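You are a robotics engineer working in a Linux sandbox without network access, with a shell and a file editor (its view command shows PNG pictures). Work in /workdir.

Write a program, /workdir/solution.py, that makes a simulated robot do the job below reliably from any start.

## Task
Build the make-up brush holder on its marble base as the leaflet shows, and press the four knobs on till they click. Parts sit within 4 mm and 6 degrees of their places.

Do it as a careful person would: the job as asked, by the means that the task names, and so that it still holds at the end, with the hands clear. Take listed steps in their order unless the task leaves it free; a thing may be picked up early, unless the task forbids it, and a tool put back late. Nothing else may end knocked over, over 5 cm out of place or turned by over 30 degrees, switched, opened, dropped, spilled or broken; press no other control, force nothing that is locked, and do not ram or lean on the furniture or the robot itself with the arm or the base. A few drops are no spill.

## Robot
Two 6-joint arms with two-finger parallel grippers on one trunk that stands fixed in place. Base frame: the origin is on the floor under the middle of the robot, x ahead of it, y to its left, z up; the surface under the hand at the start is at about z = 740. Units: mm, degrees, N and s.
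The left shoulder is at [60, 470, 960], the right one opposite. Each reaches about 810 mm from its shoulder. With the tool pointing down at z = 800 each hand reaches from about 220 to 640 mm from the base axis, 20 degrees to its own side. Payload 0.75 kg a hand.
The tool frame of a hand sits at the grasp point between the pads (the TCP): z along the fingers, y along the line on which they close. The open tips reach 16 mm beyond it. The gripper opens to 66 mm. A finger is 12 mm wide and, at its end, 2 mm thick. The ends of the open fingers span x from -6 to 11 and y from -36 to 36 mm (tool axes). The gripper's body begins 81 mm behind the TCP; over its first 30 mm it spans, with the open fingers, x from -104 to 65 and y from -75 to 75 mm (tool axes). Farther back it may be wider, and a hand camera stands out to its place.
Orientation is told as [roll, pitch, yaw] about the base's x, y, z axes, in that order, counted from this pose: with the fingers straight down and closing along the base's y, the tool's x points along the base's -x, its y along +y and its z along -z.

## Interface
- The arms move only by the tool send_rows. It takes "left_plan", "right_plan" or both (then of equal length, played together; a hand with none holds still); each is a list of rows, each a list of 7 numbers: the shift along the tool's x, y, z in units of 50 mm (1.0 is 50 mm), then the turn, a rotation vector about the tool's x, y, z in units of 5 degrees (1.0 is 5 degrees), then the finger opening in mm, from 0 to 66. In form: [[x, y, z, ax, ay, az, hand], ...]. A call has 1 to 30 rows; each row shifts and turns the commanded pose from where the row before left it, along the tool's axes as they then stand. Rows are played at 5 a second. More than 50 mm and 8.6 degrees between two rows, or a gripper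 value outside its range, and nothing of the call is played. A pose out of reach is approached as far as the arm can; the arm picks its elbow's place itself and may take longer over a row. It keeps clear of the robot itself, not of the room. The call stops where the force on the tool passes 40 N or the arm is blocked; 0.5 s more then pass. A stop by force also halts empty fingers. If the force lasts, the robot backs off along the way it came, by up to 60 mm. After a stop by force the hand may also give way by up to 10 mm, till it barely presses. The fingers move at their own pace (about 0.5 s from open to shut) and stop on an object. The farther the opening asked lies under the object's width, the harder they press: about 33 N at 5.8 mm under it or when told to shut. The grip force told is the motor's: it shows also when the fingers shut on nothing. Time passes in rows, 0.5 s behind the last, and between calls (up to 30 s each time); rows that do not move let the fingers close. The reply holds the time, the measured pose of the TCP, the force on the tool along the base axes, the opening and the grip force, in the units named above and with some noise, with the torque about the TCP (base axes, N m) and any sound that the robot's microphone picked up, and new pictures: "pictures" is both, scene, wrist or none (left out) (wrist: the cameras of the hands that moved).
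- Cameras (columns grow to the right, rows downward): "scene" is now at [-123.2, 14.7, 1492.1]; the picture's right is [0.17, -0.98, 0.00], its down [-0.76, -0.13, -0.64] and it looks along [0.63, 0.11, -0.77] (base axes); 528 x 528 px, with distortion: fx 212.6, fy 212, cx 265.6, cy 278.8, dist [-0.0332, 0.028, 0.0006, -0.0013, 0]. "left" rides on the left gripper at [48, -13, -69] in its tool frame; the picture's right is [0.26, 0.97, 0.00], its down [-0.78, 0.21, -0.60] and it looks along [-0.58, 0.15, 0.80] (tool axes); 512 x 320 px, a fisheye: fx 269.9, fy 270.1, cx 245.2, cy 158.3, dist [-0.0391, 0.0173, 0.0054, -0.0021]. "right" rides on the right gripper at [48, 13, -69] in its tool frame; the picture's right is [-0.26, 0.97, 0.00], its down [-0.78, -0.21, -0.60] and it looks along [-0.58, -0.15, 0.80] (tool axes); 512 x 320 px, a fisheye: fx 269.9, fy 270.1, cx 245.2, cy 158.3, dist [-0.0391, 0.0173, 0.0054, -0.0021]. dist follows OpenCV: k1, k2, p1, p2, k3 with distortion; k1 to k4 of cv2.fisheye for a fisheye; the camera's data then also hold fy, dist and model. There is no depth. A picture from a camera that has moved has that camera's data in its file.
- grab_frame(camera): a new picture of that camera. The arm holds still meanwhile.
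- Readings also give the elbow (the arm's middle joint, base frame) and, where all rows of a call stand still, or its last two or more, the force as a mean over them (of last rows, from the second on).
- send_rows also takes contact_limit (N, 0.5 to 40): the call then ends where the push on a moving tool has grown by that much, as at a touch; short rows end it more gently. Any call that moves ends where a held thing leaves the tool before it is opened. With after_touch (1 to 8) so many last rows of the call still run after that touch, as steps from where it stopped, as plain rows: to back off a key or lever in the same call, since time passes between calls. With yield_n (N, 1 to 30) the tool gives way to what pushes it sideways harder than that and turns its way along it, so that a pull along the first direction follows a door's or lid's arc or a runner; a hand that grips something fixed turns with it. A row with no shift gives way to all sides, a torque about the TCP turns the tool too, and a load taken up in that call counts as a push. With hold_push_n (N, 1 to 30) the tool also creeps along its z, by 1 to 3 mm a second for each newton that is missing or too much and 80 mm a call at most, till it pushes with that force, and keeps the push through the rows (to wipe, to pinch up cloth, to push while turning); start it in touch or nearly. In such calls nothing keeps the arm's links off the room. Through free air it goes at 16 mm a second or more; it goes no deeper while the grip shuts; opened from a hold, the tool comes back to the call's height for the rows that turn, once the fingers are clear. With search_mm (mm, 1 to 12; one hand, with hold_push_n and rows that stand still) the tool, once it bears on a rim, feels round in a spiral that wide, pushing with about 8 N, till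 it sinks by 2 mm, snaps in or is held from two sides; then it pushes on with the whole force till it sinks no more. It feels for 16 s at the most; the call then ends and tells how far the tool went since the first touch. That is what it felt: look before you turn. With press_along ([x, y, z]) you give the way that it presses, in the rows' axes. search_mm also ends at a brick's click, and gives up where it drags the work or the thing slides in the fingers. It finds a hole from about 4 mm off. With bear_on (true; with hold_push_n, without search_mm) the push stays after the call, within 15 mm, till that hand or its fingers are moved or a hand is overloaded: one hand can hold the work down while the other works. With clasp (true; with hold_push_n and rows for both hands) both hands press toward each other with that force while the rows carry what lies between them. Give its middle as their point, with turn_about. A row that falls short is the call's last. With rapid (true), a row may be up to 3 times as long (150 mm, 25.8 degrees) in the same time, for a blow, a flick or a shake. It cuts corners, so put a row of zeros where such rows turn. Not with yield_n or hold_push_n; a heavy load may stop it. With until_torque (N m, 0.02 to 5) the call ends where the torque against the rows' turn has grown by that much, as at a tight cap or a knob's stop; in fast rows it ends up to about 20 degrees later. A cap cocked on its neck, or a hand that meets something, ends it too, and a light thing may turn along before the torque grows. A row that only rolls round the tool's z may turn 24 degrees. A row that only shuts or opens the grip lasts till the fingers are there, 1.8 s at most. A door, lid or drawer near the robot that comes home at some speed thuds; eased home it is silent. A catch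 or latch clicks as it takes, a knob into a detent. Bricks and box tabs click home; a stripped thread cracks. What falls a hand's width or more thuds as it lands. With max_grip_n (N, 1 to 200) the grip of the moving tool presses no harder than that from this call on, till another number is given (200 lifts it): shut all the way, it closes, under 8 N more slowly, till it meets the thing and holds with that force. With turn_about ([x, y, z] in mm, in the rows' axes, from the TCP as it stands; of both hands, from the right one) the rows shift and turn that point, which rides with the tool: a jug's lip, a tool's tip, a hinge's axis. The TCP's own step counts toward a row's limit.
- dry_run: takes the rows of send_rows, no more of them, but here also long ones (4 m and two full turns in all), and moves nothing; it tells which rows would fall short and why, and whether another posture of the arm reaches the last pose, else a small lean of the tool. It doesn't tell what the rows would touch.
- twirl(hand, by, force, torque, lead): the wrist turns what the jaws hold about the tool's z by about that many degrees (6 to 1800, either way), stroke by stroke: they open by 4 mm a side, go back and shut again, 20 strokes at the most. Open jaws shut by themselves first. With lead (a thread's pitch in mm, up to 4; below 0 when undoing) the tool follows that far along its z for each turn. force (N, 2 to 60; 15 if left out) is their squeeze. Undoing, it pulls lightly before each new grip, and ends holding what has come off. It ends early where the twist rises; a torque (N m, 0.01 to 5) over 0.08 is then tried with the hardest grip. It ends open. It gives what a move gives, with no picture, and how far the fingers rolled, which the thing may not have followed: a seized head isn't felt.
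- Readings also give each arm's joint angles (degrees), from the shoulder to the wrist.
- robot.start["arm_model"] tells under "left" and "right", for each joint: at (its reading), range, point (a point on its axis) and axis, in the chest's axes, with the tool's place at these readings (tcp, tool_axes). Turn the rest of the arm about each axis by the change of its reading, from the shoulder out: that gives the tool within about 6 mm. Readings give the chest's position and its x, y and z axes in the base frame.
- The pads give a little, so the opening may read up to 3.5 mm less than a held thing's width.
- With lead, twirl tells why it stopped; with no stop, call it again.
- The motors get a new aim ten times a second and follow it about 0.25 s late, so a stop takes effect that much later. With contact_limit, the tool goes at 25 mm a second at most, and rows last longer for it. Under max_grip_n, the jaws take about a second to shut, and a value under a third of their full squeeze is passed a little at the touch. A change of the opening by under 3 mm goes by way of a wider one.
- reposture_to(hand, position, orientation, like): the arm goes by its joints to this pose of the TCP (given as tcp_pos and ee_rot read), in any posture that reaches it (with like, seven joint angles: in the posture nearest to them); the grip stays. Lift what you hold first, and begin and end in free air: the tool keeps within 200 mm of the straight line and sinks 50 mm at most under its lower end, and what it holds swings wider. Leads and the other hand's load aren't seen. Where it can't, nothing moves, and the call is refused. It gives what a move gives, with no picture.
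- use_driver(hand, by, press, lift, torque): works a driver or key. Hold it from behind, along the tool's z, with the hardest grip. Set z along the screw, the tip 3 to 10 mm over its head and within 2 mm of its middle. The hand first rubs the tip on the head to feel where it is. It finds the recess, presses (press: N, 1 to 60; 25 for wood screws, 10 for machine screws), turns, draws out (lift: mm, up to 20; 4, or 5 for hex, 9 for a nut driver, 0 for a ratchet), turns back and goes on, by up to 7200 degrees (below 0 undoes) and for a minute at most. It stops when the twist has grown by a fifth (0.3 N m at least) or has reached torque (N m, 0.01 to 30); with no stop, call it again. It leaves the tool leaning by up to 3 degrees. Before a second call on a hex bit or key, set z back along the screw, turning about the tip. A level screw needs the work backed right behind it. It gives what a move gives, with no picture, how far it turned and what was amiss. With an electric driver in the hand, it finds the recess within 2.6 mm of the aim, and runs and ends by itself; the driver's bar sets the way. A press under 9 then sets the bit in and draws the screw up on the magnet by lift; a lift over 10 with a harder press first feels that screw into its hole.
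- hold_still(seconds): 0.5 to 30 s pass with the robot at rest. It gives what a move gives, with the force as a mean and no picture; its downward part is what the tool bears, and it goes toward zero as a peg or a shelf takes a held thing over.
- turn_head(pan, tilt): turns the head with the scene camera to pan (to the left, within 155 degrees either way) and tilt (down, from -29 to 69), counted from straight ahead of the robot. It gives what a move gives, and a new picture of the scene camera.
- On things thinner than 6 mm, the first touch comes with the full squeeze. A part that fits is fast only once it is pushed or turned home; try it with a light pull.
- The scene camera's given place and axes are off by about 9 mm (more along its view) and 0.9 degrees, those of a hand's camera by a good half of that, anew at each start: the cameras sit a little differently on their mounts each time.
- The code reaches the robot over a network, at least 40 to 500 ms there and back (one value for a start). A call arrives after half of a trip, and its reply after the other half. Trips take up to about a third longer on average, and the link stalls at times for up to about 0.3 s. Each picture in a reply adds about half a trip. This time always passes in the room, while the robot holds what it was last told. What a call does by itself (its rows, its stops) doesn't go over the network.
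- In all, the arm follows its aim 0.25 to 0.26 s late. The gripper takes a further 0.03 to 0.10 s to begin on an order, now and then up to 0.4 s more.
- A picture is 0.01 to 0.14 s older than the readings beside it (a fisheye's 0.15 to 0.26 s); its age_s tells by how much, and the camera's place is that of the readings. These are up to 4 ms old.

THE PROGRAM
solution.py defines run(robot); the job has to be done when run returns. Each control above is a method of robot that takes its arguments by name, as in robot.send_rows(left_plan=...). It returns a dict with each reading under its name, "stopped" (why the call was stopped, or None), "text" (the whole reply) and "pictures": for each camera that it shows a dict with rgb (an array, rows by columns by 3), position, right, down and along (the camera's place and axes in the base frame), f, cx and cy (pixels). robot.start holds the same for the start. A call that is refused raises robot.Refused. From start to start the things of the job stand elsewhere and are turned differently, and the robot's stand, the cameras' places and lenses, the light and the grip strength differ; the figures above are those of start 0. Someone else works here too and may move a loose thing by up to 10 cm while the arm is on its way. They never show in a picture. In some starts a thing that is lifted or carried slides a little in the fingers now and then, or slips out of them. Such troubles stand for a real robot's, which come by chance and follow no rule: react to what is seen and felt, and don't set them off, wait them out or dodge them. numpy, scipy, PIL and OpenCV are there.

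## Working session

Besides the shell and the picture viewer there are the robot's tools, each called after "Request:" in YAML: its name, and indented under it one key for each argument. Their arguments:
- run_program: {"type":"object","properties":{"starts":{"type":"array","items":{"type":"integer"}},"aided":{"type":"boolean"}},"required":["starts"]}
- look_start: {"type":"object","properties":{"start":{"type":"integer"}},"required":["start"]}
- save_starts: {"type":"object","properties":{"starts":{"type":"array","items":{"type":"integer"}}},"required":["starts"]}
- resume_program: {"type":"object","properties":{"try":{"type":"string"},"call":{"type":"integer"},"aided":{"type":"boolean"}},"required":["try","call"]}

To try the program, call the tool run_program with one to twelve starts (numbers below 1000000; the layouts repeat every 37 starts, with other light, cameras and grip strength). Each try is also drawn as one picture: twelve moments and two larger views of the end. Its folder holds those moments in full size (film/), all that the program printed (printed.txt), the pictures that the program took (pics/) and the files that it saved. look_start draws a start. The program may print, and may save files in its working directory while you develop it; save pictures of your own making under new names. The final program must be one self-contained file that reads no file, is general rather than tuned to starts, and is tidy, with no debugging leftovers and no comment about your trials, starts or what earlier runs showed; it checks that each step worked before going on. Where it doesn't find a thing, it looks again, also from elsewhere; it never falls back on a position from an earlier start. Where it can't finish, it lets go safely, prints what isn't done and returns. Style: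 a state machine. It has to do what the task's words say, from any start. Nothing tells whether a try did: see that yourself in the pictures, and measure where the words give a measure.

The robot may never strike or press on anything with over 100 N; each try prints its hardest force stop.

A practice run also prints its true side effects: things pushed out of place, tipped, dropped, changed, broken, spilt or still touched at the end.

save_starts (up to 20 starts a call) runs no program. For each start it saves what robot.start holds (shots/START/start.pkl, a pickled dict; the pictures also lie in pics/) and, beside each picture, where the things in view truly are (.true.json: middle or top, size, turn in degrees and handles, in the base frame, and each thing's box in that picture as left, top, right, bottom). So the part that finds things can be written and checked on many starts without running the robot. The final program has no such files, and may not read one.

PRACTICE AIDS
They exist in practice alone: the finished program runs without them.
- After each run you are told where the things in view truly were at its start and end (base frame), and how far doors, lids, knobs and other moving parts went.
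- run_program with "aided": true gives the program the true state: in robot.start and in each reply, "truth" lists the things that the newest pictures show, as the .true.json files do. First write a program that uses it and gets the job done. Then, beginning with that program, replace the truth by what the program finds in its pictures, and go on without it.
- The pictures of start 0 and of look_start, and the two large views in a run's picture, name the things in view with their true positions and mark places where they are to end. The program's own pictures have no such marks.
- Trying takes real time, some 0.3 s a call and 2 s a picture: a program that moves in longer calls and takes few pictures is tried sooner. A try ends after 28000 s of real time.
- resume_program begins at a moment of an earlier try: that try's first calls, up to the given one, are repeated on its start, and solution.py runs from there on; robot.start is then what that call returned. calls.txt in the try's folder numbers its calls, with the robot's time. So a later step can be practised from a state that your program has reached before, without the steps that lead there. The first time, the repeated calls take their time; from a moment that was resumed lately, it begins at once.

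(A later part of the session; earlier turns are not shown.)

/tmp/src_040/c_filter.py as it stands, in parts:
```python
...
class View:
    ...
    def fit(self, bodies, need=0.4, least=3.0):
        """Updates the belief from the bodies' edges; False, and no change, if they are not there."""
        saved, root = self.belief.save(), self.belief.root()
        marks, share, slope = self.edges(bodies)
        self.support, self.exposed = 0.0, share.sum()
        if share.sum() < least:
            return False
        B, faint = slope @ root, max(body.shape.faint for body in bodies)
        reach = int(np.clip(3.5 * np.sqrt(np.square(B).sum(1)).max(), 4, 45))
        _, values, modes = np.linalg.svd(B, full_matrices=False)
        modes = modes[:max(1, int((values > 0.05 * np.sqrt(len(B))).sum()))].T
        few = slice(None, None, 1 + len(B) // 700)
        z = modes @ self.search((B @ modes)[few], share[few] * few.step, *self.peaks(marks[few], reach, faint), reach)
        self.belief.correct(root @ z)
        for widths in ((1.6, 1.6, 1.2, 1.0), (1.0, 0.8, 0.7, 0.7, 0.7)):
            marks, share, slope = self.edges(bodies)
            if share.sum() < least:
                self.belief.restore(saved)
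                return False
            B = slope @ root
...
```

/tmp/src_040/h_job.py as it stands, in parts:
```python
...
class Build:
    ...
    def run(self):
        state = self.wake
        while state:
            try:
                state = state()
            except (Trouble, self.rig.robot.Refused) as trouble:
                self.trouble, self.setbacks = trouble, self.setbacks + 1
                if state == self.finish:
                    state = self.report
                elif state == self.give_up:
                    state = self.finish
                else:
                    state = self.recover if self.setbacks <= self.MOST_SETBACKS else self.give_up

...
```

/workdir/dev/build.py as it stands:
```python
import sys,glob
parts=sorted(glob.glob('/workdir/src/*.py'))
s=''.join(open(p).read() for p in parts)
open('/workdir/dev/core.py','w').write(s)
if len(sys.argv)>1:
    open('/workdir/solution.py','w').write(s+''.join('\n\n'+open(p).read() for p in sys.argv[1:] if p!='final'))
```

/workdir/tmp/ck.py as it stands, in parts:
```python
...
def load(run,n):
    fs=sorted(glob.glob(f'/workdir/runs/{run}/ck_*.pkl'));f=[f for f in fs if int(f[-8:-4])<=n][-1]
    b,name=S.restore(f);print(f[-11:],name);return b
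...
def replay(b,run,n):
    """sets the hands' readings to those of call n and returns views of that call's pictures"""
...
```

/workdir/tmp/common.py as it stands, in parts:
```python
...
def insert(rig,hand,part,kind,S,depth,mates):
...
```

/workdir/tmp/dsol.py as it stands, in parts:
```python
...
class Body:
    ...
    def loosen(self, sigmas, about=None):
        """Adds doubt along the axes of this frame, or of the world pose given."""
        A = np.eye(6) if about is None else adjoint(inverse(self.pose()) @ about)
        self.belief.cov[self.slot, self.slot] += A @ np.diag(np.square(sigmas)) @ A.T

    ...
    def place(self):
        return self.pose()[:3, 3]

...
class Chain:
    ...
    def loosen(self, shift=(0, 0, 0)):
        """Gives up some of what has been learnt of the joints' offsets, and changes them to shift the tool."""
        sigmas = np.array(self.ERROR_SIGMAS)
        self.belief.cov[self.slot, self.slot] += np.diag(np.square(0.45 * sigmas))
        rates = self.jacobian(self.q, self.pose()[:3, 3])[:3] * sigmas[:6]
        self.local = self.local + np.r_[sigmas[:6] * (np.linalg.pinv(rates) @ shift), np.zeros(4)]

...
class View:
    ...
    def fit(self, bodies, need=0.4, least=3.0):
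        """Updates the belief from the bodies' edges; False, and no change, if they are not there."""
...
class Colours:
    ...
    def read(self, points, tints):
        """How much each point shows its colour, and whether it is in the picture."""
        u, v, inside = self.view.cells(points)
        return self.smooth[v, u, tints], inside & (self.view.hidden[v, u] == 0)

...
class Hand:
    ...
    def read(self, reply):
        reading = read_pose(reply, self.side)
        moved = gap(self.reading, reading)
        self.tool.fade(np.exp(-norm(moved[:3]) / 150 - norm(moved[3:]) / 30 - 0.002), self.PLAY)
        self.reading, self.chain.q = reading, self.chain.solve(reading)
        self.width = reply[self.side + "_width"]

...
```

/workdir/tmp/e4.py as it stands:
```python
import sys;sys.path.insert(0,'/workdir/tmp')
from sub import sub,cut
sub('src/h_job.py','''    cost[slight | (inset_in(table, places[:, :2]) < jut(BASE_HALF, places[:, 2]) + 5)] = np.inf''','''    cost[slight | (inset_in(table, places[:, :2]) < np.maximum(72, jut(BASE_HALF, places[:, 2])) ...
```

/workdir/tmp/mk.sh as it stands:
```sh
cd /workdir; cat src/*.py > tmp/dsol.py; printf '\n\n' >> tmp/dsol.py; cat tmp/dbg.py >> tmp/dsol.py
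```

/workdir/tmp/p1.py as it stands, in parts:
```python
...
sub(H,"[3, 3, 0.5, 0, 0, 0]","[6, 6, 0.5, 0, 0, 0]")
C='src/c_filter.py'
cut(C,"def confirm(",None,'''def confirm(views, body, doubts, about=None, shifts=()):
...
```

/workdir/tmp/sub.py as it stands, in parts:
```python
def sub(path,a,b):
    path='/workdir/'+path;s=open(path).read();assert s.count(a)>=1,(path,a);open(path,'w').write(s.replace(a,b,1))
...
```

```bash
cd /workdir; cat > /tmp/ed1.py <<'EOF'
import sys;sys.path.insert(0,'/workdir/tmp')
from sub import sub
sub('src/c_filter.py','''        _, values, modes = np.linalg.svd(B, full_matrices=False)
        modes = modes[:max(1, int((values > 0.05 * np.sqrt(len(B))).sum()))].T
''','''        values, modes = np.linalg.eigh(B.T @ B / len(B))
        modes = modes[:, ::-1][:, :max(1, int((values > 0.05 ** 2).sum()))]
''')
sub('src/h_job.py','''            except (Trouble, self.rig.robot.Refused) as trouble:
''','''            except (Trouble, self.rig.robot.Refused, np.linalg.LinAlgError) as trouble:
''')
EOF
python /tmp/ed1.py; diff -r /tmp/src_040 src; sed -n 278,396p src/h_job.py; cat runs/040_start1144/printed.txt | tail -30
```

```text
diff -r /tmp/src_040/c_filter.py src/c_filter.py
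328,329c328,329
<         _, values, modes = np.linalg.svd(B, full_matrices=False)
<         modes = modes[:max(1, int((values > 0.05 * np.sqrt(len(B))).sum()))].T
---
>         values, modes = np.linalg.eigh(B.T @ B / len(B))
>         modes = modes[:, ::-1][:, :max(1, int((values > 0.05 ** 2).sum()))]
diff -r /tmp/src_040/h_job.py src/h_job.py
136c136
<             except (Trouble, self.rig.robot.Refused) as trouble:
---
>             except (Trouble, self.rig.robot.Refused, np.linalg.LinAlgError) as trouble:
            go_look(hand, centre, distance, 55, merit=away_from([shot.view.camera.place() for shot in shots]))
            shots.append(self.rig.shoot(hand, stand))
        return shots

    # The states

    def wake(self):
        for hand in self.rig.hands:
            hand.jump(rest_pose(hand))
        return self.survey

    def survey(self):
        """Looks over the table, from further places while something is missing, and from new ones after a setback."""
        aside = 30 * np.sin(2.4 * self.setbacks)
        for number, (side, x, y, heading, tilt) in enumerate(SURVEY):
            if not self.missing() and (self.part or number > 3 and len(self.loose(KNOB)) == 4):
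                break
            hand = getattr(self.rig, side)
            hand.opening = 66.0
            give_way(self.rig.other(hand))
            travel(hand, frame((x, y + aside, TABLE_Z + 280), hand_axes(heading + aside / 3, tilt)))
            self.take_in(hand)
        if self.missing():
            self.misses = []
            raise Trouble("a part was not found")
        return self.place_base if self.shifts < 7 else self.fetch

    def place_base(self):
        """Slides the base to where both arms reach all of it, unless it stands well enough, and clears its place."""
        rig, base = self.rig, self.base
        goal, plan = base.pose(), None
        knobs = [knob for knob in self.loose(KNOB) if norm((knob.place() - base.place())[:2]) < 118]
        if strain(rig, np.array([[*base.place()[:2], yaw_of(goal)]]))[0] > 0.9:
            for better, in_way in itertools.islice(base_goals(rig, base, self.table, self.loose(KNOB)), 25):
                plan = plan_slide(rig, base, better)
                if plan:
                    goal, knobs = better, in_way
                    break
        if not plan and (not knobs or self.built(WHITE)):
            return self.fetch
        self.shifts += 1
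        if knobs:
            self.restage(knobs[0], goal)
        else:
            self.slide_base(*plan, goal)
        return self.survey

    def slide_base(self, hand, grasp, goal):
        base = self.part = self.base
        self.hand = hand
        make_way(hand, *(T @ grasp for T in between(base.pose(), goal, 50, 15)))
        reach_for(hand, base, grasp, 18.0, 15)
        close_on(hand, base)
        base.join(hand.tool)
        hand.glide(goal @ inverse(base.local), step=7, free=False)
        self.leave_base()
        base.placed = self.refind(base)

    def graspable(self, part, goal):
        """Whether a hand could take the part if the base stood at the goal."""
        before, self.base.local = self.base.local, goal
        found = any(next(grips(hand, part), None) for hand in self.rig.hands)
        self.base.local = before
        return found

    def shove(self):
        """Pushes the base, low down and with both fingertips, away from a part that leaves the hands no room."""
        rig, base = self.rig, self.base
        for hand, touch, goal in shoves(rig, base):
            if self.on_table(goal[None, :2, 3], 72)[0] and self.graspable(self.part, goal):
                way = goal[:3, 3] - base.place()
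                make_way(hand, backed(base.pose() @ touch, 60), base.pose() @ touch, goal @ touch)
                self.hand, hand.opening = hand, 50.0
                travel(hand, backed(base.pose() @ before_touch(touch), 50))
                confirm_base(rig.look(hand), base)
                hand.glide(base.pose() @ before_touch(touch), step=8)
                hand.settle(base.pose() @ before_touch(touch), slack=(2.5, 1.5), tries=3)
                hand.glide(shifted(base.pose() @ touch, way), step=6, push=3 * unit(way), free=False)
                base.local = shifted(base.pose(), (hand.pose() - base.pose() @ touch)[:3, 3] * (1, 1, 0))
                self.leave_base()
                self.refind(base)
                self.misses = []
                return self.survey
        raise Trouble(f"there is no room to take the {self.part.name}")

    def leave_base(self):
        T = self.base.pose()
        self.base.put(None, frame((*T[:2, 3], TABLE_Z + BASE_HEIGHT), yaw=yaw_of(T)), [5, 5, 0.4, 0.15, 0.15, 6])
        let_go(self.hand)

    def free_spots(self, part, goal):
        """Spots of bare table in easy reach that lie off the base's way to the goal, best first.

        A part that is due may have to change hands, so both arms should reach it.
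        """
        rig, spots = self.rig, TABLE_CELLS[::2, ::2].reshape(-1, 3)
        size = norm(np.subtract(*part.shape.span())) / 2
        spots = spots[self.on_table(spots[:, :2], size + 18)
                      & (off_path(spots[:, :2], self.base.place()[:2], goal[None, :2, 3])[:, 0] > size + 133)]
        reach = np.array([np.linalg.norm((spots - hand.chain.shoulder)[:, :2], axis=1) for hand in rig.hands])
        cost = (np.maximum(abs(reach.min(0) - 470) - 80, 0) + 0.25 * np.linalg.norm(spots - part.place(), axis=1)
                + 0.5 * reach.max(0) * (part.kind is self.due()))
        wanted = max(42, size + 12)
        free = [spot for spot in spots[np.argsort(cost)] if clearance(spot[None], rig.obstacles(part), 100) > wanted]
        return distinct(np.reshape(free, (-1, 3)), 45.0, 30)

    def handy(self, part, T):
        """Whether the part could be taken to its seat from this pose."""
        before = part.parent, part.local
        part.parent, part.local = None, T
        grasp = self.best_plan(part)[3]
        part.parent, part.local = before
        return grasp is not None

    def restage(self, part, goal):
        """Moves a part to a free spot of the table, where it is out of the way and easier to take."""
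        options = {hand: list(grips(hand, part)) for hand in self.rig.hands}
        self.part, self.hand, self.fitter, self.last_seen = part, None, None, part.centre()
        for spot in self.free_spots(part, goal):
  File "<frozen runpy>", line 203, in _run_module_as_main
  File "<frozen runpy>", line 88, in _run_code
  File "solution.py", line 2762, in run
    Build(robot).run()
    ~~~~~~~~~~~~~~~~^^
  File "solution.py", line 2244, in run
    state = state()
  File "solution.py", line 2578, in carry
    f.look(slide=2.0)
    ~~~~~~^^^^^^^^^^^
  File "solution.py", line 1845, in look
    confirm_base(views, self.base)
    ~~~~~~~~~~~~^^^^^^^^^^^^^^^^^^
  File "solution.py", line 1726, in confirm_base
    realign(view, base)
    ~~~~~~~^^^^^^^^^^^^
  File "solution.py", line 1733, in realign
    matches = view.fit([base, *built], need=0.3, least=12) or view.exposed < 12
              ~~~~~~~~^^^^^^^^^^^^^^^^^^^^^^^^^^^^^^^^^^^^
  File "solution.py", line 756, in fit
    _, values, modes = np.linalg.svd(B, full_matrices=False)
                       ~~~~~~~~~~~~~^^^^^^^^^^^^^^^^^^^^^^^^
    u, s, vh = gufunc(a, signature=signature)
               ~~~~~~^^^^^^^^^^^^^^^^^^^^^^^^
    raise LinAlgError("SVD did not converge")
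numpy.linalg.LinAlgError: SVD did not converge
```

```bash
cd /workdir; cat tmp/dbg.py | head -120; cat tmp/sim1.py; ls runs | grep -c .; ls runs/037_start*/ | head -30
```

```text
import pickle,time,sys,types,io,os,traceback
np.set_printoptions(precision=1,suppress=True,linewidth=200)
LOG=[];ROBOT=[None];CALL0=[0];DRY=[0];NV=[0]
_F=open('log.txt','w')
def note(*a):print(*a,file=_F,flush=True)
def ncall():return CALL0[0]+len(LOG)+DRY[0]
def now():return '[%d %.0fs]'%(ncall(),LOG[-1]['reply']['t'] if LOG else 0)
_call=Rig.call
def _logged(self,name,**a):
    r=_call(self,name,**a)
    LOG.append(dict(n=ncall()+1,name=name,args=a,reply={k:v for k,v in r.items() if k!='pictures'},aim={h.side:h.aim for h in self.hands},pose={h.side:h.pose() for h in self.hands}))
    if r.get('heard') or r['stopped']:note(now(),'HEARD',r.get('heard'),'STOP',r['stopped'])
    for h in self.hands:
        if h.load and r[h.side+'_gripper_force']<12:note(now(),'WEAK',h.load.name,r[h.side+'_gripper_force'],h.width,h.pose()[:3,3])
    return r
Rig.call=_logged
class _P(pickle.Pickler):
    def persistent_id(self,o):
        if o is ROBOT[0]:return 'robot'
        if isinstance(o,type) and o.__module__==__name__:return 'c:'+o.__name__
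        if isinstance(o,Kind):return 'c:'+[k for k in('BASE','WHITE','TEAL','POST','PANE','FRAME','KNOB') if globals()[k] is o][0]
        if isinstance(o,BaseException):return 's:'+str(o)
class _U(pickle.Unpickler):
    def persistent_load(self,i):return ROBOT[0] if i=='robot' else i[2:] if i[0]=='s' else globals()[i[2:]]
def checkpoint(obj,name):
    _P(open('ck_%04d.pkl'%ncall(),'wb')).dump((obj,name,ncall(),NV[0]))
def restore(path):
    obj,name,CALL0[0],NV[0]=_U(open(path,'rb')).load();return obj,name
_can=Hand.can_play
def _cp(self,a):
    DRY[0]+=1;ok=_can(self,a)
    if not ok:note('  dry run refused',self.side,self.chain.forward(a[-1])[:3,3])
    return ok
Hand.can_play=_cp
def variant(tag):
    os.makedirs('/tmp/var',exist_ok=True)
    for k in range(99):
        try:os.mkdir('/tmp/var/%s_%d'%(tag,k));return k
        except FileExistsError:pass
def draw(view,s=2):
    im=cv2.resize(view.pic['rgb'][...,::-1].copy(),None,fx=s,fy=s,interpolation=cv2.INTER_CUBIC)
    if view.fitted:
        uv,share,sl=view.edges(view.fitted);uv=uv[:,:2]
        for p,sh in zip(uv,share):cv2.circle(im,tuple(int(v) for v in ((p+.5)*s-.5)*16),10,(0,255,0) if sh>0.04 else (255,128,0),-1,cv2.LINE_AA,4)
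    cv2.imwrite('v%03d.jpg'%view.nv,im[::-1,::-1])
_look=Rig.look
def _llook(self,*hands):
    vs=_look(self,*hands)
    for v,h in zip(vs,hands):v.nv=NV[0];NV[0]+=1;v.who=h.side[0];v.fitted=[];draw(v)
    return vs
Rig.look=_llook
FITS=[];SEEN=[];CAL=[]
_fit=View.fit
def _lfit(self,bodies,*a,**k):
    ok=_fit(self,bodies,*a,**k)
    if bodies[0].name=='tool':CAL.append(self.support);return ok
    self.fitted+=[b for b in bodies if b not in self.fitted]
    FITS.append('%s%s%.2f/%d'%(self.who,':' if ok else '!',self.support,self.exposed));return ok
View.fit=_lfit
_confirm=confirm
def confirm(views,body,*a,**k):
    FITS.clear();r=_confirm(views,body,*a,**k)
    SEEN.append('%s %s %s;'%(body.name.split()[0][:5],{1:'',False:'ABSENT',None:'hid'}.get(r,'#%s'%r),' '.join(FITS[:45 if len(views)>2 else 6])));SEEN[0]=SEEN[0] if SEEN[0][0]=='v' else 'v%d '%views[0].nv+SEEN[0]
    for v in views:draw(v)
    return r
def flush():
    if SEEN:note('      ',*SEEN);SEEN.clear()
_locate=locate
def locate(c,body,*a,**k):
    FITS.clear();r=_locate(c,body,*a,**k);draw(c.view);flush();note('   locate v%d'%c.view.nv,body.name,r,*FITS,*((body.place(),round(yaw_of(body.pose()))) if r else ()));return r
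_realign=realign
def realign(view,base):
    ch=view.camera.parent.parent;p=ch.pose()[:3,3].copy();n=len(SEEN);FITS.clear();_realign(view,base)
    if len(SEEN)>n:flush();note(now(),'REALIGN',view.who,'moved',ch.pose()[:3,3]-p,'%.2f'%(view.matched/max(view.exposed,1)))
    else:SEEN.append('all '+FITS[0]+';')
def foff(f,p=(0,0,0)):return np.r_[apply(f.pose(),p)-p,turn_of(f.pose()[:3,:3])].round(1)
def logged(cls,name,after):
    old=getattr(cls,name)
    def new(self,*a,**k):
        r=old(self,*a,**k);flush();note(now(),name,*after(self,r,a));return r
    setattr(cls,name,new)
def spread(b,o):
    A=adjoint(inverse(b.pose()))@(b.slope()-o.slope());return np.sqrt(np.maximum(np.diag(A@b.belief.cov@A.T),0))
for _n in('look','hover','press','trace'):logged(Fitter,_n,lambda f,r,a,n=_n:(foff(f),)+((spread(f.part,f.base)[:3],*[twist_of(inverse(m.seat)@m.local) for m in f.mates[:2]]) if n=='look' else ()))
logged(Rig,'calibrate',lambda r,_,a:(a[0].side,a[0].calibrated,(inverse(Hand.MOUNTS[a[0].side])@a[0].camera.local)[:3,3],sorted(np.reshape(CAL[-27:],(9,3)).mean(1).round(2).tolist())[::-2]))
logged(Build,'note_knobs',lambda b,r,a:[k.place()[:2].round() for k in b.loose(KNOB)])
logged(Build,'slide_base',lambda b,r,a:(a[0].side,'goal',a[2][:2,3],round(yaw_of(a[2]))))
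logged(Build,'restage',lambda b,r,a:(a[0].name,a[0].place(),round(lean_of(a[0].pose()))))
logged(Build,'study',lambda b,r,a:(b.part.placed,b.part.centre(),'lean',round(lean_of(b.part.pose())),round(bearing(b.part.pose()[:3,2]))))
logged(Hunt,'find',lambda h,r,a:(h.part.name,r,h.part.centre(),h.part.pose()[:3,2].round(2).tolist()))
_pick=pick
def pick(hand,part,g):
    note(now(),'pick',part.name,hand.side,part.place(),'lean',round(lean_of(part.pose())),'tilt',round(lean_of(g@frame(R=DOWN))));_pick(hand,part,g);flush()
def wrap_state(name):
    old=getattr(Build,name)
    def new(self):
        flush();note(now(),'==',name,*([self.fitter.kind.name,self.fitter.attempts] if name in('seat','release') else []))
        if name in('fetch','carry','recover','place_base','search'):checkpoint(self,name)
        try:r=old(self)
        except Exception as e:flush();note(now(),'TROUBLE',repr(e));raise
        if name=='check':flush();note('   left at',twist_of(inverse(self.part.seat)@self.part.local))
        return r
    setattr(Build,name,new)
for _n in STATES if 'STATES' in globals() else ('wake','survey','place_base','fetch','carry','seat','release','check','recover','search','study','press_again','shove','carry_on','change_view','give_up','finish','rescue'):
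    if hasattr(Build,_n):wrap_state(_n)
RESUME=None
def run(robot):
    ROBOT[0]=robot
    try:
        if RESUME:
            b,name=restore(RESUME);b.wake=getattr(b,name)
            for h in b.rig.hands:h.read(robot.start)
        else:b=Build(robot)
        b.run()
    except Exception:flush();note(traceback.format_exc()[-900:]);print('CRASH')
    finally:pickle.dump(LOG,open('log.pkl','wb'));note(now(),'END cpu %.0f'%time.process_time())
from ck import *
from multiprocessing import Pool
import time
res=pickle.load(open('/tmp/edges.pkl','rb'))
def prep(r):
    f=sorted(glob.glob(f'/workdir/runs/{r}/ck_*.pkl'))[0];b,name=S.restore(f);n=int(f[-8:-4])
    L=pickle.load(open(f'/workdir/runs/{r}/log.pkl','rb'))
    ns=[e['n'] for e in L if e['args'].get('pictures')=='wrist' and e['n']<=n and max(e['reply'][s+'_width'] for s in ('left','right') if s+'_plan' in e['args'])>60]
    vs=[]
    b.bare,b.brinks=np.zeros((0,2)),np.zeros((2,len(BRINKS)))
    for i,k in enumerate(ns):
        if i+1<len(ns) and ns[i+1]-k<3:continue
        for v in replay(b,r,k):b.note_table(Colours(v,b.rig.woods))
    return b
def one(r):
    b=prep(r);sc=(b.brinks[0]/(b.brinks[1]+20));k=sc.argmax();far=abs(BRINKS[:,0]-BRINKS[k,0])>24;k2=np.where(far,sc,0).argmax()
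    _P=S._P;_P(open(f'/tmp/prep_{r}.pkl','wb')).dump((b,'x',0,0))
    return r,'%d/%+d(%d;%d:%d)'%(BRINKS[k,0],round(57*BRINKS[k,1]),100*sc[k],BRINKS[k2,0],100*sc[k2])
if __name__=='__main__':
    by={}
    with Pool(2) as p:
        for r,t in p.map(one,list(res)):by.setdefault(int(r.split('start')[1])%37,[]).append(t)
    for k in sorted(by):print(k,*by[k])
267
runs/037_start104/:
calls.txt
ck_0028.pkl
ck_0049.pkl
ck_0059.pkl
ck_0079.pkl
ck_0089.pkl
ck_0118.pkl
ck_0131.pkl
ck_0146.pkl
ck_0157.pkl
ck_0174.pkl
ck_0186.pkl
ck_0203.pkl
ck_0216.pkl
ck_0231.pkl
ck_0241.pkl
ck_0267.pkl
ck_0278.pkl
ck_0328.pkl
ck_0339.pkl
ck_0365.pkl
ck_0376.pkl
ck_0400.pkl
ck_0410.pkl
ck_0425.pkl
ck_0429.pkl
ck_0435.pkl
ck_0445.pkl
ck_0460.pkl
```

```bash
cd /workdir; sh tmp/mk.sh; cat > tmp/t_fit.py <<'EOF'
from ck import *
import time
r='037_start104'
L=pickle.load(open(f'/workdir/runs/{r}/log.pkl','rb'))
ns=[e['n'] for e in L if e['args'].get('pictures')=='wrist']
for n0 in (59,131,241,339):
    b=load(r,n0)
    n=[k for k in ns if k<=n0][-1]
    for v in replay(b,r,n):
        b.base.loosen([2,2,.3,.1,.1,2])
        t=time.time();ok=v.fit([b.base],need=0.3,least=12);print(n0,n,v.who,ok,round(v.support,2),round(v.exposed),b.base.place().round(2),round(time.time()-t,2))
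EOF
cd tmp; python t_fit.py; cd ..; cat /tmp/src_040/*.py > tmp/dsol.py; printf '\n\n' >> tmp/dsol.py; cat tmp/dbg.py >> tmp/dsol.py; cd tmp; echo OLD; python t_fit.py; cd ..; sh tmp/mk.sh; python tmp/lint.py; python dev/build.py final; wc -l solution.py; python -c "import ast;ast.parse(open('solution.py').read())"; diff solution.py /tmp/solution_final_040.py
```

```text
ck_0059.pkl carry
59 54 l False 0.0 0 [317.1 102.  757.1] 0.01
ck_0131.pkl carry
131 125 r False 0.0 0 [316.1 100.2 757. ] 0.0
ck_0241.pkl carry
241 236 l False 0.0 0 [314.6 101.6 757.4] 0.0
ck_0339.pkl carry
339 333 l False 0.0 0 [314.2 101.  757.4] 0.0
OLD
ck_0059.pkl carry
59 54 l False 0.0 0 [317.1 102.  757.1] 0.0
ck_0131.pkl carry
131 125 r False 0.0 0 [316.1 100.2 757. ] 0.0
ck_0241.pkl carry
241 236 l False 0.0 0 [314.6 101.6 757.4] 0.01
ck_0339.pkl carry
339 333 l False 0.0 0 [314.2 101.  757.4] 0.0
2762 solution.py
756,757c756,757
<         values, modes = np.linalg.eigh(B.T @ B / len(B))
<         modes = modes[:, ::-1][:, :max(1, int((values > 0.05 ** 2).sum()))]
---
>         _, values, modes = np.linalg.svd(B, full_matrices=False)
>         modes = modes[:max(1, int((values > 0.05 * np.sqrt(len(B))).sum()))].T
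2245c2245
<             except (Trouble, self.rig.robot.Refused, np.linalg.LinAlgError) as trouble:
---
>             except (Trouble, self.rig.robot.Refused) as trouble:
```

```bash
cd /workdir; sed -i 's/n=\[k for k in ns if k<=n0\]\[-1\]/n=[k for k in ns if k>n0][0]/' tmp/t_fit.py; cd tmp; python t_fit.py; cd ..; cat /tmp/src_040/*.py > tmp/dsol.py; printf '\n\n' >> tmp/dsol.py; cat tmp/dbg.py >> tmp/dsol.py; cd tmp; echo OLD; python t_fit.py; cd ..; sh tmp/mk.sh
```

```text
ck_0059.pkl carry
59 62 l True 0.87 45 [317.1 101.6 757. ] 0.03
59 62 r True 0.88 53 [316.6 100.5 757. ] 0.03
ck_0131.pkl carry
131 134 l True 0.95 26 [316.3 102.  757. ] 0.02
131 134 r False 0.0 0 [316.3 102.  757. ] 0.0
ck_0241.pkl carry
241 244 l True 0.62 24 [315.3 101.6 757.3] 0.02
241 244 r True 0.86 27 [315.1 102.  757.6] 0.02
ck_0339.pkl carry
339 342 l True 0.52 13 [313.5 100.9 757.4] 0.02
339 342 r True 0.83 19 [314.4 101.2 757.5] 0.03
OLD
ck_0059.pkl carry
59 62 l True 0.87 45 [317.1 101.6 757. ] 0.03
59 62 r True 0.88 53 [316.6 100.5 757. ] 0.04
ck_0131.pkl carry
131 134 l True 0.95 26 [316.3 102.  757. ] 0.02
131 134 r False 0.0 0 [316.3 102.  757. ] 0.0
ck_0241.pkl carry
241 244 l True 0.62 24 [315.3 101.6 757.3] 0.02
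241 244 r True 0.86 27 [315.1 102.  757.6] 0.03
ck_0339.pkl carry
339 342 l True 0.52 13 [313.5 100.9 757.4] 0.02
339 342 r True 0.83 19 [314.4 101.2 757.5] 0.02
```

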